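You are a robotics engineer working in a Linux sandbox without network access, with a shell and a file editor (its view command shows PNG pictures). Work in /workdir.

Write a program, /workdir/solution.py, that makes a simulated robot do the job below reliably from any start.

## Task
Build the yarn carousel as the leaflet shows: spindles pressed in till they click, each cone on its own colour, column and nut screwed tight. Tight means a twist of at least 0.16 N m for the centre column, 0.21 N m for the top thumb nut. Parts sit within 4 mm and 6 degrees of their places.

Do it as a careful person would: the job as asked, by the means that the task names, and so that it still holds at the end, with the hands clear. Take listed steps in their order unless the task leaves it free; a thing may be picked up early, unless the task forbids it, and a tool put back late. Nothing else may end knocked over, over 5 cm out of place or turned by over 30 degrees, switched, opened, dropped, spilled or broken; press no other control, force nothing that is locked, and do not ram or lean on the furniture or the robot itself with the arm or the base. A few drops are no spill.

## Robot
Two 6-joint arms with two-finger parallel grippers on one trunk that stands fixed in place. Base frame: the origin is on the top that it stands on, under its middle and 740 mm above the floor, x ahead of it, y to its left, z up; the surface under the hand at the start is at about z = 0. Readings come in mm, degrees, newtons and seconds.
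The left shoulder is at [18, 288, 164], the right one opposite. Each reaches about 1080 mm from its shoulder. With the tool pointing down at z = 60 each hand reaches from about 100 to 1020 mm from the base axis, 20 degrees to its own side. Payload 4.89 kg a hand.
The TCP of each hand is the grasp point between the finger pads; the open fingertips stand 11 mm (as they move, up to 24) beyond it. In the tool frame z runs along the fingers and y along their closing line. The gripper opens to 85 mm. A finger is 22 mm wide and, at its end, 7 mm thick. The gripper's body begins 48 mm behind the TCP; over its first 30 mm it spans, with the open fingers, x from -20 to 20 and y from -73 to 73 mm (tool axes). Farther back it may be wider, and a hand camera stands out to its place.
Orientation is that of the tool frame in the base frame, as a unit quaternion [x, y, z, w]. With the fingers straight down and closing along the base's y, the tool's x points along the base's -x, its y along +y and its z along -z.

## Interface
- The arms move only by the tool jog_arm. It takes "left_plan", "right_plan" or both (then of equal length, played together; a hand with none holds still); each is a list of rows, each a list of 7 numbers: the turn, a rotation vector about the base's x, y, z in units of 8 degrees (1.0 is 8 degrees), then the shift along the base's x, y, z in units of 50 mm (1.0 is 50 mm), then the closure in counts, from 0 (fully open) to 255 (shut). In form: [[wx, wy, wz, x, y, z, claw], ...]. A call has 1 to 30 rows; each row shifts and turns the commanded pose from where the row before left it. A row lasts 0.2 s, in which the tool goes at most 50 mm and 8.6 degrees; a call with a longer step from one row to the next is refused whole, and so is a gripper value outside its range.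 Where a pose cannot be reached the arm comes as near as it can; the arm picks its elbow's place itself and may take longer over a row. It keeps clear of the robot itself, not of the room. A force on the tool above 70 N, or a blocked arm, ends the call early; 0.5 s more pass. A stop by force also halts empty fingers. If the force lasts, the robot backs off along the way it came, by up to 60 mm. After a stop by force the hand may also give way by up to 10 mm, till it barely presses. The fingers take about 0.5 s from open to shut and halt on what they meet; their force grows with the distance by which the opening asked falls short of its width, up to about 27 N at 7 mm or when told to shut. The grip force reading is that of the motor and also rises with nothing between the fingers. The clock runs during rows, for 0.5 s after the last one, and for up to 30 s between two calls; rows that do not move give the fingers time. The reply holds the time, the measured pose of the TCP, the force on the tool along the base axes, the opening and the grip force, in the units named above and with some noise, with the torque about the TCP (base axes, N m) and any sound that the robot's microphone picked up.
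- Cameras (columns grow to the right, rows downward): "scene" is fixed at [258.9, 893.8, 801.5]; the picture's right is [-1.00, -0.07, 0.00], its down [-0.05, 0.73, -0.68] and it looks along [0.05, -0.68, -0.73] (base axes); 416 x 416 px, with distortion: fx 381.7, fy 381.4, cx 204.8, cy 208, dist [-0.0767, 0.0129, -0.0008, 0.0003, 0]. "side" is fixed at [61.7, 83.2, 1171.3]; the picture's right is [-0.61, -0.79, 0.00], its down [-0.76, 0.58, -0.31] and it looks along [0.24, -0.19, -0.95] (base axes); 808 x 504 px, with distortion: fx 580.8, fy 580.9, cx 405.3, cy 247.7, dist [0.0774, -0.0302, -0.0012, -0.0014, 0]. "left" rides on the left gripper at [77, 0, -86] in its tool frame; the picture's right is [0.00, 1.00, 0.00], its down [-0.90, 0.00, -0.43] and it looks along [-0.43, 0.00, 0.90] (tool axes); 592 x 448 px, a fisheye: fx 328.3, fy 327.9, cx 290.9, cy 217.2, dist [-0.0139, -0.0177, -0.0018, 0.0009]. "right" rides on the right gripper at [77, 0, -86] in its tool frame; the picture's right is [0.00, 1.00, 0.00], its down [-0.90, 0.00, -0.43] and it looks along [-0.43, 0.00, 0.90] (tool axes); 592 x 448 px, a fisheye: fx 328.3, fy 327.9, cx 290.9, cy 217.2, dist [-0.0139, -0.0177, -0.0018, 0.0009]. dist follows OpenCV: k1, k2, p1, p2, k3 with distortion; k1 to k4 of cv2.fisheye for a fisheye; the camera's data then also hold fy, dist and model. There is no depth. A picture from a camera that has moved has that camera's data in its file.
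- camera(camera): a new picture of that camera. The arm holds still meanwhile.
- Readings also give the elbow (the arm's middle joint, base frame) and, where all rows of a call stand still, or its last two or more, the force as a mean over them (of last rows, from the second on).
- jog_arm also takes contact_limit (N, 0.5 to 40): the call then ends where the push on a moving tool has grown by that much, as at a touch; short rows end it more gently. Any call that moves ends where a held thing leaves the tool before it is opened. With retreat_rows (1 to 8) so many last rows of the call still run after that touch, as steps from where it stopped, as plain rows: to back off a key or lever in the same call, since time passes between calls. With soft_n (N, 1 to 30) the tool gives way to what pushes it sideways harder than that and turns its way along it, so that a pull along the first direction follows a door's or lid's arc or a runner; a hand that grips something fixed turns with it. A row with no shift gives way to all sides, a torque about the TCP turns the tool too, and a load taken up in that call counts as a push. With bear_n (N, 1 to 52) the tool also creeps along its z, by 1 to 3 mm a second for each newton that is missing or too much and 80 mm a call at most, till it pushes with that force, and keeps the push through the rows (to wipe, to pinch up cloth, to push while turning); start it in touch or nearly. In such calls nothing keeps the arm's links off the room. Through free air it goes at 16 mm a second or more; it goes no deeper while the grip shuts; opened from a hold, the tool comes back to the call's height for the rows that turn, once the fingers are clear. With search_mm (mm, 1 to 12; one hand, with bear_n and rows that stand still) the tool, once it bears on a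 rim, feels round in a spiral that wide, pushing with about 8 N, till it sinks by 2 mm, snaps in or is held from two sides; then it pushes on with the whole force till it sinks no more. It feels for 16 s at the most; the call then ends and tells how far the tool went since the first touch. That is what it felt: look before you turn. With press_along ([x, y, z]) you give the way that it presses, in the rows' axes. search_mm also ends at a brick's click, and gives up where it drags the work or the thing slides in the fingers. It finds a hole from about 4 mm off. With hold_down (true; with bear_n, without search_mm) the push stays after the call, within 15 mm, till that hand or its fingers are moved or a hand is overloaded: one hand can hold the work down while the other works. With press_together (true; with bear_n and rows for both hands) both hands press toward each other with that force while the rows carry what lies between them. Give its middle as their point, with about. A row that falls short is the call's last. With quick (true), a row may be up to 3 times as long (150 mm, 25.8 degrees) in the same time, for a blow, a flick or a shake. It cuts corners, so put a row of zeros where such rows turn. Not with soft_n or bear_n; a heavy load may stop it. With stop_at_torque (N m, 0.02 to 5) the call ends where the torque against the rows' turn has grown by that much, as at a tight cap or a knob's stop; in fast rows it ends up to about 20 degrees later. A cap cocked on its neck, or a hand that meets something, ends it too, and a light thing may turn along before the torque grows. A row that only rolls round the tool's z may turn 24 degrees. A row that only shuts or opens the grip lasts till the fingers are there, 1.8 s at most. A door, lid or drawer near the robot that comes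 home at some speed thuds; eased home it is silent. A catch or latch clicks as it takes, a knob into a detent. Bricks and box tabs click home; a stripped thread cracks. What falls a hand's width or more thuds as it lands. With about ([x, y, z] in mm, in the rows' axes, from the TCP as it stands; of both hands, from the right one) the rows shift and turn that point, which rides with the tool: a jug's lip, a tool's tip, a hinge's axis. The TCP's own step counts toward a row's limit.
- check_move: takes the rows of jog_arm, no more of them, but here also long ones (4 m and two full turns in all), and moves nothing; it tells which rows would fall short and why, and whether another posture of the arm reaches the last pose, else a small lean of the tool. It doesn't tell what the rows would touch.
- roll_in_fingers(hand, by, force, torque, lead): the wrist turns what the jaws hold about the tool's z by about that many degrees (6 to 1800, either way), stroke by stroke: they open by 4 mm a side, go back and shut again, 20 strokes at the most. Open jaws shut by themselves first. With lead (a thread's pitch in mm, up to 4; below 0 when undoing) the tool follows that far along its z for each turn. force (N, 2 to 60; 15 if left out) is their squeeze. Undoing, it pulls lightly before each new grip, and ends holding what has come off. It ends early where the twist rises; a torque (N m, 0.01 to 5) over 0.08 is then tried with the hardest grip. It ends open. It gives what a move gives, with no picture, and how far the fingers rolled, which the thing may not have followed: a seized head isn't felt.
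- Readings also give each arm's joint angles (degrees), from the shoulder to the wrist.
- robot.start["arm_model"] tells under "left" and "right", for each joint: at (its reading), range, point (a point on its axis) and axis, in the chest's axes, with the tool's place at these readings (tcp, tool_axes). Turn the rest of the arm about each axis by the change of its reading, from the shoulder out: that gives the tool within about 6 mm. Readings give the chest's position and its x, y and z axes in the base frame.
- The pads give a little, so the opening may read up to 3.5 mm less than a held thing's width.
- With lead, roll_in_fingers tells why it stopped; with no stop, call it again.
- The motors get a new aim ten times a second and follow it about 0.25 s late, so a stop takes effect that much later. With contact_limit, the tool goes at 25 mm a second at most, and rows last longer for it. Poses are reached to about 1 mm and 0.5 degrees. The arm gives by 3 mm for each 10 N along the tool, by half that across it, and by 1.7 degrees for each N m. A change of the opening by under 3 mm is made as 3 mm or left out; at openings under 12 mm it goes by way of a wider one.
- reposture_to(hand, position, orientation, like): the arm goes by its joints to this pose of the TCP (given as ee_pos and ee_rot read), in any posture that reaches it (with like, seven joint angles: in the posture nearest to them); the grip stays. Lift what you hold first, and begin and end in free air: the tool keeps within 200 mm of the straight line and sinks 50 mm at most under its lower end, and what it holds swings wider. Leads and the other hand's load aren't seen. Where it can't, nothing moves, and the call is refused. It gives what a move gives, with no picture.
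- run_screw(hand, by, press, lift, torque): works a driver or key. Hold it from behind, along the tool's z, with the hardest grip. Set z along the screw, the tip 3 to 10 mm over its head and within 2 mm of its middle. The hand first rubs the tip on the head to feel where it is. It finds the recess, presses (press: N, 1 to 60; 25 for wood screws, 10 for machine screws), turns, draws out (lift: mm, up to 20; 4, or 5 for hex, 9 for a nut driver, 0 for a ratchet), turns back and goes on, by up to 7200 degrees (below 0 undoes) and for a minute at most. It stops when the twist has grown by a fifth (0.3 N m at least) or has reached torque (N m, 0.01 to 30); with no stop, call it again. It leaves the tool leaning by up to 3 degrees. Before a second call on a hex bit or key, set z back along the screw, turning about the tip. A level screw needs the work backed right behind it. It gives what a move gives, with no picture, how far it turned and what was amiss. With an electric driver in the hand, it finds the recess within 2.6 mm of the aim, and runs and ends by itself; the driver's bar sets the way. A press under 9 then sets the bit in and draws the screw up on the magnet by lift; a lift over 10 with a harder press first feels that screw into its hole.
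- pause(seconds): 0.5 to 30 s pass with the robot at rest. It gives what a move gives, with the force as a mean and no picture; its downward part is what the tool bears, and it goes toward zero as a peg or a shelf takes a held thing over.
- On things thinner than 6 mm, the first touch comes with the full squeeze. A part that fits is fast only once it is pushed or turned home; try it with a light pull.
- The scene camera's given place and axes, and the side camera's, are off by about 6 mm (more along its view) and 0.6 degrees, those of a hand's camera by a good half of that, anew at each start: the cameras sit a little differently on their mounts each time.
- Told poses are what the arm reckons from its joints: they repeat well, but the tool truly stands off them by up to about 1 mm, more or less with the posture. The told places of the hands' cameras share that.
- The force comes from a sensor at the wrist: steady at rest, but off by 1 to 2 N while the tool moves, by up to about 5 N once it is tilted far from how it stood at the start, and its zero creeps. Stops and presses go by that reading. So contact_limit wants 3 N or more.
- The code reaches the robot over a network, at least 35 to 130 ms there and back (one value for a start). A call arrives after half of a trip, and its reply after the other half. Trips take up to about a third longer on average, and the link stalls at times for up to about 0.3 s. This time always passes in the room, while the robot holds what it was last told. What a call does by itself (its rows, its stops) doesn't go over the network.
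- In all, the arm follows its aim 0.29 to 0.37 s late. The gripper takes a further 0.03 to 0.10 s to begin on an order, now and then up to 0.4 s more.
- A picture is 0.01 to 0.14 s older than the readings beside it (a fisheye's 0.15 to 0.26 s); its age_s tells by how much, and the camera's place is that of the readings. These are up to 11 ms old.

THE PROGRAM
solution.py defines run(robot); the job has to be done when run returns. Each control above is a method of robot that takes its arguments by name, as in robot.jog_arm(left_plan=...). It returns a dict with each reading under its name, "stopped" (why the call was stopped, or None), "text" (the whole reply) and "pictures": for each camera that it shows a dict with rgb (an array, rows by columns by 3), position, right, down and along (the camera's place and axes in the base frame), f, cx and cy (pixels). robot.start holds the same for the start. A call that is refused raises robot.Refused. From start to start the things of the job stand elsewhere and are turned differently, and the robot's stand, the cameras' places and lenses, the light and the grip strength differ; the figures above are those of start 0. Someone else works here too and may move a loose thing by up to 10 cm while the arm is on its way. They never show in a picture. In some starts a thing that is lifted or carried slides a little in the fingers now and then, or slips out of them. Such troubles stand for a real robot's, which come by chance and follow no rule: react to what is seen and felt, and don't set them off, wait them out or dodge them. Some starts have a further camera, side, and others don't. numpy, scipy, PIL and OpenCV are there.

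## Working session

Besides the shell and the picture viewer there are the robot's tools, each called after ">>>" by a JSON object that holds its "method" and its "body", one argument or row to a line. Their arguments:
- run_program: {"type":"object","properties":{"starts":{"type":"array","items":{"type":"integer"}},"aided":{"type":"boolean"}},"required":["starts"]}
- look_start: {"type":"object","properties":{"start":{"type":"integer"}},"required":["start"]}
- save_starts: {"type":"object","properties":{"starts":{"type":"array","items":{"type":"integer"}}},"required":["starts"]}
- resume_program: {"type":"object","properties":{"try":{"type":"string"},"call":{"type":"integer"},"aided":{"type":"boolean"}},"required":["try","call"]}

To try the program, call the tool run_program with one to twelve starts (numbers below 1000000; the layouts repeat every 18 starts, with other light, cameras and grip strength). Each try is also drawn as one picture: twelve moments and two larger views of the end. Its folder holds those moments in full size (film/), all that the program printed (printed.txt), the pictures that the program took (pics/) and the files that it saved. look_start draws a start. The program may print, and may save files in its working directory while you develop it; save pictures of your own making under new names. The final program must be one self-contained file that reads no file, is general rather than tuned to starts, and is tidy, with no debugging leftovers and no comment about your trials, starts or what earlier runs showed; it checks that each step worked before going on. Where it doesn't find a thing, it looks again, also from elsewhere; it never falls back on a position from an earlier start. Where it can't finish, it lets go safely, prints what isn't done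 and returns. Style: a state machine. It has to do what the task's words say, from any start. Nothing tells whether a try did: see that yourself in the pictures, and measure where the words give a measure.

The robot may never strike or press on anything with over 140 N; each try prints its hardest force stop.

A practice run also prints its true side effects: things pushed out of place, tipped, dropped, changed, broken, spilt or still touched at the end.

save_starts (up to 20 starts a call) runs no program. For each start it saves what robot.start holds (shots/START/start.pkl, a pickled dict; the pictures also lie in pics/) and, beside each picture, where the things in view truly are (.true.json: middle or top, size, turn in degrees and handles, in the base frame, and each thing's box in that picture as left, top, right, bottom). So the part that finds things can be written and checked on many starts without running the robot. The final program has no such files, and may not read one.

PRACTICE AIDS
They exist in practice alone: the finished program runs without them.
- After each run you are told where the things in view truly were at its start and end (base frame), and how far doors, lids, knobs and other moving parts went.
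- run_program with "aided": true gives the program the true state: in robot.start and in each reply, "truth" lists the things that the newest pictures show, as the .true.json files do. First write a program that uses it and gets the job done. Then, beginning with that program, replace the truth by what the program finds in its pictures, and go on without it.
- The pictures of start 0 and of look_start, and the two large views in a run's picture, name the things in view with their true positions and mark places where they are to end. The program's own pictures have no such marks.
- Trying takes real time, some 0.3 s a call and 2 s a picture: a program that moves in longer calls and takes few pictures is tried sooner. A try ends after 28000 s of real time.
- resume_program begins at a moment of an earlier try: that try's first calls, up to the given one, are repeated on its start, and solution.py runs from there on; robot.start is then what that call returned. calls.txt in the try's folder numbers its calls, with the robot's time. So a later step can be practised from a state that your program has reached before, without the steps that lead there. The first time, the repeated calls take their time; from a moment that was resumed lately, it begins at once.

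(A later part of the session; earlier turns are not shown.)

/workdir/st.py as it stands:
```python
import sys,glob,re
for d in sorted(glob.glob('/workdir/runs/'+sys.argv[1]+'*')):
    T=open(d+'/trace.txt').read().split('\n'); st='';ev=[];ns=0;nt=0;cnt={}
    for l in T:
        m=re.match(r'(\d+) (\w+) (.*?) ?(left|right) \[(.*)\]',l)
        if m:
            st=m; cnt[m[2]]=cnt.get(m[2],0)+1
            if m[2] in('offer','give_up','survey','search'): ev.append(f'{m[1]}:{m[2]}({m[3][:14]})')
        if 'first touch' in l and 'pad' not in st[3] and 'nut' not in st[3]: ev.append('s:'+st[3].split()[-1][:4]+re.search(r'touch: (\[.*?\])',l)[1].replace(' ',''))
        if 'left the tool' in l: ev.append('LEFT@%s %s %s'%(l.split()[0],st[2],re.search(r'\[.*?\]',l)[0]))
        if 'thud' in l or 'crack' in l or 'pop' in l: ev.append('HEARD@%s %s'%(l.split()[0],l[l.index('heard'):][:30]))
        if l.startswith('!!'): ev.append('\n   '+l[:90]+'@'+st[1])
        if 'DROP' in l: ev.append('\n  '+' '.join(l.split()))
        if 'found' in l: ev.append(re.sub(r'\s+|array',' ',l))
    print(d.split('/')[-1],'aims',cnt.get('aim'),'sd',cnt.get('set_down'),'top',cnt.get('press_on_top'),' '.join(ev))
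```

>>> {"method": "run_program", "body": {
  "starts": [108,109,112,102,104,105,107,118,121,114,151,116],
  "aided": false
}}

```text
start 108: the program ran to its end; ended at 1333 s after 586 calls; force stops 0; side effects: none; picture: runs/039_start108/film.png
truly, at the start (base frame, mm): iron foot middle [372.0, 73.0, 34.0], turned -5.0 degrees; thrust ring middle [326.0, 562.0, 4.0], turned -24.0 degrees; turntable middle [250.0, 345.0, 17.0], turned -84.0 degrees; yarn cone middle [218.0, 33.0, 32.0], turned -105.0 degrees; yarn cone middle [137.0, -294.0, 32.0], turned 117.0 degrees; yarn cone middle [634.0, -176.0, 32.0], turned -30.0 degrees; yarn cone middle [254.0, -335.0, 32.0], turned 9.0 degrees; yarn cone middle [109.0, 68.0, 32.0], turned -72.0 degrees; yarn cone middle [133.0, -111.0, 32.0], turned -108.0 degrees; yarn guide middle [549.0, 450.0, 8.0], turned 4.0 degrees; felt needle pad middle [336.0, -129.0, 8.0], turned -169.0 degrees; centre column middle [463.0, 314.0, 64.0], turned -33.0 degrees; cone spindle middle [420.0, -115.0, 56.0], turned 8.0 degrees; cone spindle middle [426.0, -156.0, 56.0], turned 8.0 degrees; cone spindle middle [432.0, -198.0, 56.0], turned 8.0 degrees; cone spindle middle [438.0, -239.0, 56.0], turned 8.0 degrees
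truly, at the end (base frame, mm): iron foot middle [371.0, 73.0, 34.0], turned -5.0 degrees; thrust ring middle [371.0, 72.0, 16.0], turned -114.0 degrees; turntable middle [372.0, 72.0, 37.0], turned -128.0 degrees; yarn cone middle [334.0, 24.0, 68.0], turned -175.0 degrees; yarn cone middle [395.0, 16.0, 68.0], turned 107.0 degrees; yarn cone middle [434.0, 64.0, 68.0], turned 95.0 degrees; yarn cone middle [410.0, 122.0, 68.0], turned 146.0 degrees; yarn cone middle [349.0, 130.0, 68.0], turned 29.0 degrees; yarn cone middle [310.0, 81.0, 68.0], turned -66.0 degrees; yarn guide middle [372.0, 72.0, 148.0], turned -7.0 degrees; felt needle pad middle [371.0, 73.0, 164.0], turned -171.0 degrees; centre column middle [371.0, 73.0, 119.0], turned -62.0 degrees; cone spindle middle [334.0, 24.0, 68.0], turned 29.0 degrees; cone spindle middle [395.0, 15.0, 68.0], turned 32.0 degrees; cone spindle middle [433.0, 64.0, 68.0], turned 39.0 degrees; cone spindle middle [410.0, 121.0, 68.0], turned 115.0 degrees
The carousel is built.

start 109: the program ran to its end; ended at 1352 s after 626 calls; force stops 0; side effects: none; picture: runs/039_start109/film.png
truly, at the start (base frame, mm): iron foot middle [306.0, 79.0, 34.0], turned 4.0 degrees; thrust ring middle [219.0, 501.0, 4.0], turned 56.0 degrees; turntable middle [261.0, 314.0, 17.0], turned 30.0 degrees; yarn cone middle [252.0, -312.0, 32.0], turned 104.0 degrees; yarn cone middle [257.0, -48.0, 32.0], turned -147.0 degrees; yarn cone middle [522.0, -257.0, 32.0], turned 41.0 degrees; yarn cone middle [95.0, -93.0, 32.0], turned 142.0 degrees; yarn cone middle [314.0, -199.0, 32.0], turned -87.0 degrees; yarn cone middle [552.0, -383.0, 32.0], turned -87.0 degrees; yarn guide middle [384.0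, 555.0, 8.0], turned -151.0 degrees; felt needle pad middle [384.0, -359.0, 8.0], turned -141.0 degrees; centre column middle [527.0, 344.0, 64.0], turned 28.0 degrees; cone spindle middle [435.0, -75.0, 56.0], turned 0.0 degrees; cone spindle middle [435.0, -117.0, 56.0], turned 0.0 degrees; cone spindle middle [435.0, -159.0, 56.0], turned 0.0 degrees; cone spindle middle [435.0, -201.0, 56.0], turned 0.0 degrees
truly, at the end (base frame, mm): iron foot middle [306.0, 80.0, 34.0], turned 4.0 degrees; thrust ring middle [306.0, 80.0, 16.0], turned -13.0 degrees; turntable middle [306.0, 80.0, 37.0], turned 2.0 degrees; yarn cone middle [368.0, 82.0, 68.0], turned -177.0 degrees; yarn cone middle [336.0, 134.0, 68.0], turned -67.0 degrees; yarn cone middle [273.0, 133.0, 68.0], turned 70.0 degrees; yarn cone middle [245.0, 79.0, 68.0], turned 133.0 degrees; yarn cone middle [278.0, 25.0, 68.0], turned -129.0 degrees; yarn cone middle [340.0, 27.0, 68.0], turned -37.0 degrees; yarn guide middle [307.0, 80.0, 148.0], turned 120.0 degrees; felt needle pad middle [306.0, 79.0, 164.0], turned -95.0 degrees; centre column middle [306.0, 80.0, 119.0], turned -12.0 degrees; cone spindle middle [368.0, 82.0, 68.0], turned 40.0 degrees; cone spindle middle [335.0, 135.0, 68.0], turned 42.0 degrees; cone spindle middle [274.0, 133.0, 68.0], turned 44.0 degrees; cone spindle middle [244.0, 78.0, 68.0], turned 32.0 degrees
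turntable: the carry was cut short
The carousel is built.

start 112: the program ran to its end; ended at 1348 s after 570 calls; force stops 0; side effects: none; picture: runs/039_start112/film.png
truly, at the start (base frame, mm): iron foot middle [214.0, 144.0, 34.0], turned -175.0 degrees; thrust ring middle [153.0, 579.0, 4.0], turned 29.0 degrees; turntable middle [272.0, 391.0, 17.0], turned 86.0 degrees; yarn cone middle [364.0, 168.0, 32.0], turned -42.0 degrees; yarn cone middle [130.0, -51.0, 32.0], turned 151.0 degrees; yarn cone middle [156.0, -149.0, 32.0], turned 123.0 degrees; yarn cone middle [277.0, -207.0, 32.0], turned 32.0 degrees; yarn cone middle [340.0, 78.0, 32.0], turned -171.0 degrees; yarn cone middle [544.0, -203.0, 32.0], turned 165.0 degrees; yarn guide middle [295.0, 591.0, 8.0], turned -70.0 degrees; felt needle pad middle [183.0, -263.0, 8.0], turned 109.0 degrees; centre column middle [520.0, 335.0, 64.0], turned -31.0 degrees; cone spindle middle [393.0, -27.0, 56.0], turned 1.0 degrees; cone spindle middle [393.0, -69.0, 56.0], turned 1.0 degrees; cone spindle middle [394.0, -111.0, 56.0], turned 1.0 degrees; cone spindle middle [394.0, -153.0, 56.0], turned 1.0 degrees
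truly, at the end (base frame, mm): iron foot middle [214.0, 145.0, 34.0], turned -175.0 degrees; thrust ring middle [214.0, 145.0, 16.0], turned -62.0 degrees; turntable middle [214.0, 145.0, 37.0], turned 23.0 degrees; yarn cone middle [272.0, 169.0, 68.0], turned -73.0 degrees; yarn cone middle [223.0, 206.0, 68.0], turned -169.0 degrees; yarn cone middle [165.0, 183.0, 68.0], turned -148.0 degrees; yarn cone middle [158.0, 120.0, 68.0], turned 102.0 degrees; yarn cone middle [206.0, 83.0, 68.0], turned -172.0 degrees; yarn cone middle [264.0, 107.0, 68.0], turned -86.0 degrees; yarn guide middle [214.0, 145.0, 148.0], turned 144.0 degrees; felt needle pad middle [214.0, 144.0, 164.0], turned 147.0 degrees; centre column middle [214.0, 145.0, 119.0], turned -140.0 degrees; cone spindle middle [271.0, 169.0, 68.0], turned 54.0 degrees; cone spindle middle [222.0, 206.0, 68.0], turned 35.0 degrees; cone spindle middle [165.0, 182.0, 68.0], turned 45.0 degrees; cone spindle middle [157.0, 121.0, 68.0], turned 23.0 degrees
The carousel is built.

start 102: the program ran to its end; ended at 1275 s after 543 calls; force stops 0; side effects: none; picture: runs/039_start102/film.png
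truly, at the start (base frame, mm): iron foot middle [186.0, 108.0, 34.0], turned 94.0 degrees; thrust ring middle [249.0, 467.0, 4.0], turned 160.0 degrees; turntable middle [341.0, 307.0, 17.0], turned 88.0 degrees; yarn cone middle [380.0, 79.0, 32.0], turned 163.0 degrees; yarn cone middle [536.0, -233.0, 32.0], turned -46.0 degrees; yarn cone middle [256.0, -300.0, 32.0], turned -175.0 degrees; yarn cone middle [330.0, -143.0, 32.0], turned -16.0 degrees; yarn cone middle [629.0, -303.0, 32.0], turned -61.0 degrees; yarn cone middle [213.0, -214.0, 32.0], turned -26.0 degrees; yarn guide middle [424.0, 497.0, 8.0], turned 8.0 degrees; felt needle pad middle [353.0, -226.0, 8.0], turned -43.0 degrees; centre column middle [486.0, 352.0, 64.0], turned -18.0 degrees; cone spindle middle [435.0, -75.0, 56.0], turned 0.0 degrees; cone spindle middle [435.0, -117.0, 56.0], turned 0.0 degrees; cone spindle middle [435.0, -159.0, 56.0], turned 0.0 degrees; cone spindle middle [435.0, -201.0, 56.0], turned 0.0 degrees
truly, at the end (base frame, mm): iron foot middle [186.0, 109.0, 34.0], turned 94.0 degrees; thrust ring middle [186.0, 109.0, 16.0], turned 83.0 degrees; turntable middle [186.0, 109.0, 37.0], turned 44.0 degrees; yarn cone middle [231.0, 152.0, 68.0], turned 164.0 degrees; yarn cone middle [172.0, 169.0, 68.0], turned 15.0 degrees; yarn cone middle [126.0, 127.0, 68.0], turned -106.0 degrees; yarn cone middle [141.0, 67.0, 68.0], turned 66.0 degrees; yarn cone middle [201.0, 50.0, 68.0], turned -41.0 degrees; yarn cone middle [246.0, 93.0, 68.0], turned 26.0 degrees; yarn guide middle [186.0, 109.0, 148.0], turned -76.0 degrees; felt needle pad middle [186.0, 109.0, 164.0], turned -45.0 degrees; centre column middle [186.0, 109.0, 119.0], turned -78.0 degrees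; cone spindle middle [231.0, 152.0, 68.0], turned 46.0 degrees; cone spindle middle [171.0, 169.0, 68.0], turned 37.0 degrees; cone spindle middle [127.0, 126.0, 68.0], turned 26.0 degrees; cone spindle middle [141.0, 66.0, 68.0], turned 24.0 degrees
The carousel is built.

start 104: the program ran to its end; ended at 1368 s after 621 calls; force stops 0; side effects: none; picture: runs/039_start104/film.png
truly, at the start (base frame, mm): iron foot middle [303.0, -126.0, 34.0], turned 4.0 degrees; thrust ring middle [252.0, 273.0, 4.0], turned -142.0 degrees; turntable middle [217.0, 87.0, 17.0], turned -7.0 degrees; yarn cone middle [327.0, -595.0, 32.0], turned -85.0 degrees; yarn cone middle [394.0, -271.0, 32.0], turned 103.0 degrees; yarn cone middle [202.0, -529.0, 32.0], turned -147.0 degrees; yarn cone middle [445.0, -167.0, 32.0], turned 40.0 degrees; yarn cone middle [481.0, -406.0, 32.0], turned 111.0 degrees; yarn cone middle [152.0, -211.0, 32.0], turned -164.0 degrees; yarn guide middle [420.0, 389.0, 8.0], turned 54.0 degrees; felt needle pad middle [59.0, -165.0, 8.0], turned -99.0 degrees; centre column middle [467.0, 102.0, 64.0], turned 4.0 degrees; cone spindle middle [290.0, -339.0, 56.0], turned 26.0 degrees; cone spindle middle [309.0, -377.0, 56.0], turned 26.0 degrees; cone spindle middle [327.0, -415.0, 56.0], turned 26.0 degrees; cone spindle middle [345.0, -453.0, 56.0], turned 26.0 degrees
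truly, at the end (base frame, mm): iron foot middle [303.0, -126.0, 34.0], turned 3.0 degrees; thrust ring middle [303.0, -126.0, 16.0], turned 167.0 degrees; turntable middle [303.0, -126.0, 37.0], turned -18.0 degrees; yarn cone middle [362.0, -144.0, 68.0], turned 5.0 degrees; yarn cone middle [349.0, -84.0, 68.0], turned 63.0 degrees; yarn cone middle [290.0, -64.0, 68.0], turned -96.0 degrees; yarn cone middle [244.0, -105.0, 68.0], turned 75.0 degrees; yarn cone middle [257.0, -166.0, 68.0], turned 81.0 degrees; yarn cone middle [315.0, -186.0, 68.0], turned 159.0 degrees; yarn guide middle [303.0, -126.0, 148.0], turned -19.0 degrees; felt needle pad middle [302.0, -126.0, 164.0], turned -129.0 degrees; centre column middle [303.0, -126.0, 119.0], turned -1.0 degrees; cone spindle middle [362.0, -145.0, 68.0], turned 86.0 degrees; cone spindle middle [349.0, -84.0, 68.0], turned 97.0 degrees; cone spindle middle [290.0, -65.0, 68.0], turned 109.0 degrees; cone spindle middle [244.0, -106.0, 68.0], turned 110.0 degrees
The carousel is built.

start 105: the program ran to its end; ended at 1436 s after 597 calls; force stops 0; side effects: none; picture: runs/039_start105/film.png
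truly, at the start (base frame, mm): iron foot middle [273.0, -57.0, 34.0], turned -12.0 degrees; thrust ring middle [263.0, 429.0, 4.0], turned -86.0 degrees; turntable middle [109.0, 209.0, 17.0], turned 82.0 degrees; yarn cone middle [392.0, 189.0, 32.0], turned 58.0 degrees; yarn cone middle [220.0, -201.0, 32.0], turned -98.0 degrees; yarn cone middle [346.0, -311.0, 32.0], turned -71.0 degrees; yarn cone middle [507.0, -387.0, 32.0], turned -75.0 degrees; yarn cone middle [473.0, -513.0, 32.0], turned 25.0 degrees; yarn cone middle [344.0, -558.0, 32.0], turned 102.0 degrees; yarn guide middle [487.0, 357.0, 8.0], turned -167.0 degrees; felt needle pad middle [319.0, -228.0, 8.0], turned -28.0 degrees; centre column middle [488.0, 216.0, 64.0], turned -23.0 degrees; cone spindle middle [431.0, -184.0, 56.0], turned 3.0 degrees; cone spindle middle [433.0, -226.0, 56.0], turned 3.0 degrees; cone spindle middle [435.0, -268.0, 56.0], turned 3.0 degrees; cone spindle middle [438.0, -310.0, 56.0], turned 3.0 degrees
truly, at the end (base frame, mm): iron foot middle [273.0, -57.0, 34.0], turned -11.0 degrees; thrust ring middle [273.0, -57.0, 16.0], turned -149.0 degrees; turntable middle [273.0, -57.0, 37.0], turned 83.0 degrees; yarn cone middle [281.0, 4.0, 68.0], turned 37.0 degrees; yarn cone middle [224.0, -20.0, 68.0], turned -79.0 degrees; yarn cone middle [217.0, -81.0, 68.0], turned 16.0 degrees; yarn cone middle [266.0, -119.0, 68.0], turned -68.0 degrees; yarn cone middle [323.0, -95.0, 68.0], turned 84.0 degrees; yarn cone middle [331.0, -34.0, 68.0], turned -109.0 degrees; yarn guide middle [273.0, -57.0, 148.0], turned 82.0 degrees; felt needle pad middle [273.0, -57.0, 164.0], turned 7.0 degrees; centre column middle [273.0, -57.0, 119.0], turned -64.0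 degrees; cone spindle middle [281.0, 4.0, 68.0], turned 36.0 degrees; cone spindle middle [224.0, -20.0, 68.0], turned -14.0 degrees; cone spindle middle [216.0, -81.0, 68.0], turned -25.0 degrees; cone spindle middle [265.0, -119.0, 68.0], turned 113.0 degrees
thrust ring: the hand was stopped
The carousel is built.

start 107: the program ran to its end; ended at 1294 s after 529 calls; force stops 0; side effects: none; picture: runs/039_start107/film.png
truly, at the start (base frame, mm): iron foot middle [283.0, 7.0, 34.0], turned 6.0 degrees; thrust ring middle [251.0, 441.0, 4.0], turned 95.0 degrees; turntable middle [302.0, 249.0, 17.0], turned -111.0 degrees; yarn cone middle [415.0, 8.0, 32.0], turned -25.0 degrees; yarn cone middle [165.0, -145.0, 32.0], turned 22.0 degrees; yarn cone middle [394.0, -487.0, 32.0], turned -134.0 degrees; yarn cone middle [206.0, -226.0, 32.0], turned -24.0 degrees; yarn cone middle [528.0, -285.0, 32.0], turned 3.0 degrees; yarn cone middle [106.0, -42.0, 32.0], turned 27.0 degrees; yarn guide middle [542.0, 417.0, 8.0], turned 80.0 degrees; felt needle pad middle [514.0, -394.0, 8.0], turned -46.0 degrees; centre column middle [522.0, 278.0, 64.0], turned 8.0 degrees; cone spindle middle [402.0, -217.0, 56.0], turned -27.0 degrees; cone spindle middle [383.0, -255.0, 56.0], turned -27.0 degrees; cone spindle middle [364.0, -292.0, 56.0], turned -27.0 degrees; cone spindle middle [345.0, -330.0, 56.0], turned -27.0 degrees
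truly, at the end (base frame, mm): iron foot middle [283.0, 7.0, 34.0], turned 6.0 degrees; thrust ring middle [283.0, 6.0, 16.0], turned 26.0 degrees; turntable middle [283.0, 7.0, 37.0], turned -137.0 degrees; yarn cone middle [237.0, -35.0, 68.0], turned -74.0 degrees; yarn cone middle [297.0, -54.0, 68.0], turned -8.0 degrees; yarn cone middle [343.0, -11.0, 68.0], turned -54.0 degrees; yarn cone middle [329.0, 49.0, 68.0], turned 66.0 degrees; yarn cone middle [269.0, 68.0, 68.0], turned -8.0 degrees; yarn cone middle [223.0, 24.0, 68.0], turned -43.0 degrees; yarn guide middle [283.0, 6.0, 148.0], turned -20.0 degrees; felt needle pad middle [282.0, 6.0, 164.0], turned 10.0 degrees; centre column middle [283.0, 7.0, 119.0], turned -42.0 degrees; cone spindle middle [237.0, -35.0, 68.0], turned -14.0 degrees; cone spindle middle [297.0, -54.0, 68.0], turned -25.0 degrees; cone spindle middle [342.0, -12.0, 68.0], turned -27.0 degrees; cone spindle middle [329.0, 49.0, 68.0], turned -26.0 degrees
The carousel is built.

start 118: the program ran to its end; ended at 1262 s after 539 calls; force stops 0; side effects: none; picture: runs/039_start118/film.png
truly, at the start (base frame, mm): iron foot middle [282.0, 83.0, 34.0], turned 0.0 degrees; thrust ring middle [453.0, 102.0, 4.0], turned 109.0 degrees; turntable middle [238.0, 307.0, 17.0], turned 161.0 degrees; yarn cone middle [106.0, 28.0, 32.0], turned -39.0 degrees; yarn cone middle [253.0, -211.0, 32.0], turned 121.0 degrees; yarn cone middle [560.0, -273.0, 32.0], turned 65.0 degrees; yarn cone middle [522.0, -169.0, 32.0], turned 123.0 degrees; yarn cone middle [111.0, -111.0, 32.0], turned -80.0 degrees; yarn cone middle [328.0, -104.0, 32.0], turned 37.0 degrees; yarn guide middle [468.0, 466.0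, 8.0], turned -41.0 degrees; felt needle pad middle [249.0, -449.0, 8.0], turned -21.0 degrees; centre column middle [438.0, 327.0, 64.0], turned 4.0 degrees; cone spindle middle [414.0, -59.0, 56.0], turned 5.0 degrees; cone spindle middle [418.0, -101.0, 56.0], turned 5.0 degrees; cone spindle middle [422.0, -143.0, 56.0], turned 5.0 degrees; cone spindle middle [426.0, -185.0, 56.0], turned 5.0 degrees
truly, at the end (base frame, mm): iron foot middle [282.0, 83.0, 34.0], turned 0.0 degrees; thrust ring middle [282.0, 83.0, 16.0], turned 103.0 degrees; turntable middle [282.0, 83.0, 37.0], turned 126.0 degrees; yarn cone middle [245.0, 134.0, 68.0], turned 1.0 degrees; yarn cone middle [220.0, 78.0, 68.0], turned 172.0 degrees; yarn cone middle [257.0, 27.0, 68.0], turned 45.0 degrees; yarn cone middle [319.0, 33.0, 68.0], turned 153.0 degrees; yarn cone middle [344.0, 90.0, 68.0], turned -72.0 degrees; yarn cone middle [308.0, 140.0, 68.0], turned -18.0 degrees; yarn guide middle [282.0, 83.0, 148.0], turned -115.0 degrees; felt needle pad middle [282.0, 83.0, 164.0], turned 65.0 degrees; centre column middle [282.0, 83.0, 119.0], turned -36.0 degrees; cone spindle middle [246.0, 134.0, 68.0], turned 52.0 degrees; cone spindle middle [220.0, 77.0, 68.0], turned 19.0 degrees; cone spindle middle [257.0, 27.0, 68.0], turned 38.0 degrees; cone spindle middle [318.0, 33.0, 68.0], turned 27.0 degrees
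The carousel is built.

start 121: the program ran to its end; ended at 1217 s after 515 calls; force stops 0; side effects: none; picture: runs/039_start121/film.png
truly, at the start (base frame, mm): iron foot middle [361.0, -53.0, 34.0], turned 177.0 degrees; thrust ring middle [448.0, 310.0, 4.0], turned -169.0 degrees; turntable middle [198.0, 182.0, 17.0], turned -73.0 degrees; yarn cone middle [95.0, -185.0, 32.0], turned -133.0 degrees; yarn cone middle [345.0, -215.0, 32.0], turned 27.0 degrees; yarn cone middle [575.0, -353.0, 32.0], turned -93.0 degrees; yarn cone middle [398.0, -556.0, 32.0], turned 146.0 degrees; yarn cone middle [216.0, -215.0, 32.0], turned 46.0 degrees; yarn cone middle [91.0, -87.0, 32.0], turned 177.0 degrees; yarn guide middle [292.0, 435.0, 8.0], turned -90.0 degrees; felt needle pad middle [294.0, -420.0, 8.0], turned 80.0 degrees; centre column middle [466.0, 241.0, 64.0], turned -20.0 degrees; cone spindle middle [430.0, -179.0, 56.0], turned -4.0 degrees; cone spindle middle [427.0, -221.0, 56.0], turned -4.0 degrees; cone spindle middle [424.0, -263.0, 56.0], turned -4.0 degrees; cone spindle middle [421.0, -305.0, 56.0], turned -4.0 degrees
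truly, at the end (base frame, mm): iron foot middle [361.0, -53.0, 34.0], turned 177.0 degrees; thrust ring middle [361.0, -53.0, 16.0], turned 171.0 degrees; turntable middle [361.0, -52.0, 37.0], turned -87.0 degrees; yarn cone middle [366.0, -114.0, 68.0], turned -154.0 degrees; yarn cone middle [417.0, -79.0, 68.0], turned 47.0 degrees; yarn cone middle [413.0, -18.0, 68.0], turned -24.0 degrees; yarn cone middle [358.0, 10.0, 68.0], turned -167.0 degrees; yarn cone middle [306.0, -24.0, 68.0], turned 67.0 degrees; yarn cone middle [309.0, -86.0, 68.0], turned -141.0 degrees; yarn guide middle [361.0, -52.0, 148.0], turned 152.0 degrees; felt needle pad middle [361.0, -53.0, 164.0], turned 146.0 degrees; centre column middle [361.0, -53.0, 119.0], turned -59.0 degrees; cone spindle middle [365.0, -114.0, 68.0], turned -41.0 degrees; cone spindle middle [417.0, -80.0, 68.0], turned -43.0 degrees; cone spindle middle [413.0, -18.0, 68.0], turned -43.0 degrees; cone spindle middle [358.0, 9.0, 68.0], turned 108.0 degrees
The carousel is built.

start 114: the program ran to its end; ended at 1275 s after 512 calls; force stops 0; side effects: none; picture: runs/039_start114/film.png
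truly, at the start (base frame, mm): iron foot middle [248.0, 45.0, 34.0], turned 179.0 degrees; thrust ring middle [487.0, 407.0, 4.0], turned -131.0 degrees; turntable middle [306.0, 284.0, 17.0], turned 16.0 degrees; yarn cone middle [345.0, -116.0, 32.0], turned -33.0 degrees; yarn cone middle [532.0, -316.0, 32.0], turned 80.0 degrees; yarn cone middle [463.0, -336.0, 32.0], turned 117.0 degrees; yarn cone middle [292.0, -406.0, 32.0], turned 12.0 degrees; yarn cone middle [346.0, -248.0, 32.0], turned 79.0 degrees; yarn cone middle [117.0, -194.0, 32.0], turned -119.0 degrees; yarn guide middle [212.0, 501.0, 8.0], turned 99.0 degrees; felt needle pad middle [463.0, -456.0, 8.0], turned -107.0 degrees; centre column middle [461.0, 279.0, 64.0], turned 5.0 degrees; cone spindle middle [442.0, -63.0, 56.0], turned -2.0 degrees; cone spindle middle [441.0, -105.0, 56.0], turned -2.0 degrees; cone spindle middle [439.0, -146.0, 56.0], turned -2.0 degrees; cone spindle middle [437.0, -188.0, 56.0], turned -2.0 degrees
truly, at the end (base frame, mm): iron foot middle [248.0, 45.0, 34.0], turned 179.0 degrees; thrust ring middle [247.0, 45.0, 16.0], turned 170.0 degrees; turntable middle [248.0, 46.0, 37.0], turned -29.0 degrees; yarn cone middle [303.0, 16.0, 68.0], turned -15.0 degrees; yarn cone middle [301.0, 79.0, 68.0], turned 178.0 degrees; yarn cone middle [246.0, 108.0, 68.0], turned 167.0 degrees; yarn cone middle [193.0, 76.0, 68.0], turned 102.0 degrees; yarn cone middle [194.0, 13.0, 68.0], turned 178.0 degrees; yarn cone middle [250.0, -16.0, 68.0], turned -169.0 degrees; yarn guide middle [248.0, 45.0, 148.0], turned -32.0 degrees; felt needle pad middle [247.0, 45.0, 164.0], turned -27.0 degrees; centre column middle [248.0, 45.0, 119.0], turned 166.0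 degrees; cone spindle middle [302.0, 16.0, 68.0], turned 30.0 degrees; cone spindle middle [301.0, 78.0, 68.0], turned 32.0 degrees; cone spindle middle [246.0, 108.0, 68.0], turned 32.0 degrees; cone spindle middle [193.0, 75.0, 68.0], turned 19.0 degrees
The carousel is built.

start 151: the program ran to its end; ended at 1322 s after 596 calls; force stops 0; side effects: none; picture: runs/039_start151/film.png
truly, at the start (base frame, mm): iron foot middle [241.0, 76.0, 34.0], turned 5.0 degrees; thrust ring middle [485.0, 144.0, 4.0], turned 179.0 degrees; turntable middle [246.0, 490.0, 17.0], turned -5.0 degrees; yarn cone middle [81.0, -235.0, 32.0], turned 93.0 degrees; yarn cone middle [448.0, -12.0, 32.0], turned 56.0 degrees; yarn cone middle [115.0, -315.0, 32.0], turned -123.0 degrees; yarn cone middle [264.0, -347.0, 32.0], turned 15.0 degrees; yarn cone middle [289.0, -58.0, 32.0], turned -73.0 degrees; yarn cone middle [340.0, -241.0, 32.0], turned -177.0 degrees; yarn guide middle [462.0, 523.0, 8.0], turned 11.0 degrees; felt needle pad middle [214.0, -64.0, 8.0], turned -27.0 degrees; centre column middle [419.0, 391.0, 64.0], turned 4.0 degrees; cone spindle middle [418.0, -95.0, 56.0], turned -1.0 degrees; cone spindle middle [417.0, -137.0, 56.0], turned -1.0 degrees; cone spindle middle [416.0, -179.0, 56.0], turned -1.0 degrees; cone spindle middle [416.0, -221.0, 56.0], turned -1.0 degrees
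truly, at the end (base frame, mm): iron foot middle [241.0, 76.0, 34.0], turned 5.0 degrees; thrust ring middle [241.0, 76.0, 16.0], turned 149.0 degrees; turntable middle [241.0, 76.0, 37.0], turned -87.0 degrees; yarn cone middle [245.0, 15.0, 68.0], turned 55.0 degrees; yarn cone middle [297.0, 48.0, 68.0], turned 76.0 degrees; yarn cone middle [293.0, 110.0, 68.0], turned -114.0 degrees; yarn cone middle [238.0, 138.0, 68.0], turned 46.0 degrees; yarn cone middle [186.0, 104.0, 68.0], turned -144.0 degrees; yarn cone middle [189.0, 43.0, 68.0], turned -76.0 degrees; yarn guide middle [241.0, 75.0, 148.0], turned -87.0 degrees; felt needle pad middle [241.0, 76.0, 164.0], turned -17.0 degrees; centre column middle [241.0, 76.0, 119.0], turned -56.0 degrees; cone spindle middle [244.0, 14.0, 68.0], turned 16.0 degrees; cone spindle middle [296.0, 48.0, 68.0], turned 31.0 degrees; cone spindle middle [293.0, 110.0, 68.0], turned 41.0 degrees; cone spindle middle [238.0, 138.0, 68.0], turned 42.0 degrees
The carousel is built.

start 116: the program ran to its end; ended at 1327 s after 544 calls; force stops 0; side effects: none; picture: runs/039_start116/film.png
truly, at the start (base frame, mm): iron foot middle [384.0, 132.0, 34.0], turned 0.0 degrees; thrust ring middle [451.0, 308.0, 4.0], turned 7.0 degrees; turntable middle [122.0, 208.0, 17.0], turned -161.0 degrees; yarn cone middle [102.0, -203.0, 32.0], turned 29.0 degrees; yarn cone middle [245.0, 42.0, 32.0], turned 88.0 degrees; yarn cone middle [141.0, -292.0, 32.0], turned -108.0 degrees; yarn cone middle [247.0, -253.0, 32.0], turned 57.0 degrees; yarn cone middle [352.0, -177.0, 32.0], turned -20.0 degrees; yarn cone middle [375.0, -301.0, 32.0], turned 153.0 degrees; yarn guide middle [330.0,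 603.0, 8.0], turned -116.0 degrees; felt needle pad middle [199.0, -95.0, 8.0], turned -28.0 degrees; centre column middle [502.0, 400.0, 64.0], turned -18.0 degrees; cone spindle middle [459.0, -59.0, 56.0], turned -5.0 degrees; cone spindle middle [455.0, -100.0, 56.0], turned -5.0 degrees; cone spindle middle [451.0, -142.0, 56.0], turned -5.0 degrees; cone spindle middle [448.0, -184.0, 56.0], turned -5.0 degrees
truly, at the end (base frame, mm): iron foot middle [384.0, 133.0, 34.0], turned 0.0 degrees; thrust ring middle [384.0, 132.0, 16.0], turned -12.0 degrees; turntable middle [384.0, 133.0, 37.0], turned -159.0 degrees; yarn cone middle [326.0, 111.0, 68.0], turned 70.0 degrees; yarn cone middle [374.0, 71.0, 68.0], turned 98.0 degrees; yarn cone middle [432.0, 94.0, 68.0], turned -139.0 degrees; yarn cone middle [442.0, 156.0, 68.0], turned 126.0 degrees; yarn cone middle [394.0, 195.0, 68.0], turned -41.0 degrees; yarn cone middle [335.0, 172.0, 68.0], turned -157.0 degrees; yarn guide middle [383.0, 133.0, 148.0], turned -163.0 degrees; felt needle pad middle [384.0, 133.0, 164.0], turned 11.0 degrees; centre column middle [384.0, 133.0, 119.0], turned -58.0 degrees; cone spindle middle [326.0, 111.0, 68.0], turned 38.0 degrees; cone spindle middle [374.0, 72.0, 68.0], turned 35.0 degrees; cone spindle middle [432.0, 94.0, 68.0], turned 48.0 degrees; cone spindle middle [442.0, 155.0, 68.0], turned 46.0 degrees
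The carousel is built.
```

```bash
cd /workdir && python3 st.py 039 2>&1 | tail -60; ls; cat mk.sh; cat tv.sh
```

```text
039_start102 aims 21 sd 3 top 6 s:ring[0.6,-1.1,-0.2] s:colu[0.7,-0.2,-6.1] s:guid[0.0,-0.4,-41.1] 
   !! The carousel is built.@543
039_start104 aims 21 sd 3 top 6 s:colu[0.2,-1.4,-6.1] 
   !! The carousel is built.@621
039_start105 aims 22 sd 3 top 6 
   !! thrust ring: the hand was stopped@65 73:search(thrust ring)  found ( ([254.9, 445.8, 0. ]),  ([ 0., 0., 100.])) s:ring[-0.6,0.3,-40.2] 
   !! The carousel is built.@597
039_start107 aims 20 sd 2 top 6 s:guid[-0.1,0.0,-31.0] 
   !! The carousel is built.@529
039_start108 aims 21 sd 3 top 6 s:ring[-0.5,0.0,0.0] 
   !! The carousel is built.@586
039_start109 aims 23 sd 4 top 6 s:ring[-0.5,1.1,-0.1] LEFT@137 carry [520.0, 460.0, 136.5] 
   !! turntable: the carry was cut short@135 139:search(turntable)  found ( ([519.4, 460. , 0. ]),  ([ 0., 0., 100.])) 
   !! The carousel is built.@626
039_start112 aims 23 sd 5 top 6 s:turn[-0.5,0.1,-31.9] 
   !! The carousel is built.@570
039_start114 aims 20 sd 2 top 6 s:ring[-0.5,0.3,0.1] s:turn[0.2,1.4,-32.1] 
   !! The carousel is built.@512
039_start116 aims 21 sd 3 top 6 s:turn[-1.2,-0.1,-32.6] 
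   !! The carousel is built.@544
039_start118 aims 21 sd 3 top 6 
   !! The carousel is built.@539
039_start121 aims 20 sd 2 top 6 
   !! The carousel is built.@515
039_start151 aims 23 sd 4 top 6 s:ring[-0.2,0.5,-39.9] 
   !! The carousel is built.@596
cam.py
data.py
dev.py
e1.py
e10.py
e11.py
e12.py
e13.py
e14.py
e15.py
e16.py
e17.py
e18.py
e19.py
e2.py
e20.py
e3.py
e4.py
e5.py
e6.py
e7.py
e8.py
e9.py
ed.py
fuzz.py
mk.sh
mkres.py
mont.py
mounts.pkl
pics
runs
samples.pkl
shots
sol_v1_dev.py
sol_v2_dev.py
sol_v6_dev.py
solution.py
src
src_v1
src_v2
src_v3
src_v4
src_v5
src_v6
src_v7
src_v8
st.py
start0
t1.py
t10.py
t11.py
t12.py
t13.py
t14.py
t15.py
t16.py
t17.py
t18.py
t19.py
t2.py
t20.py
t21.py
t22.py
t23.py
t24.py
t3.py
t4.py
t5.py
t6.py
t7.py
t8.py
t9.py
tv.sh
v
xlib.py
#!/bin/sh
cd /workdir; cat src/p[0-9].py $([ "$1" = final ] || echo src/tail_dev.py) $2 > solution.py; python3 -c "import ast;ast.parse(open('solution.py').read())"; python3 -m pyflakes solution.py 2>/dev/null | head; date
#!/bin/bash
# tv.sh run from to
awk -v a=$2 -v b=$3 '{n=($1~/^[0-9]+$/)?$1:n; if(n>=a&&n<=b)print}' /workdir/runs/$1/trace.txt | grep -v " choose \|^   pic" | sed -e 's/stopped in row.*as much as was asked.*/CONTACT/' -e 's/stopped in row [0-9]* ([a-z]* hand)//' -e 's/the [a-z]* tool went since the first touch/went/' -e 's/  */ /g' | cut -c1-${4:-170}
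```

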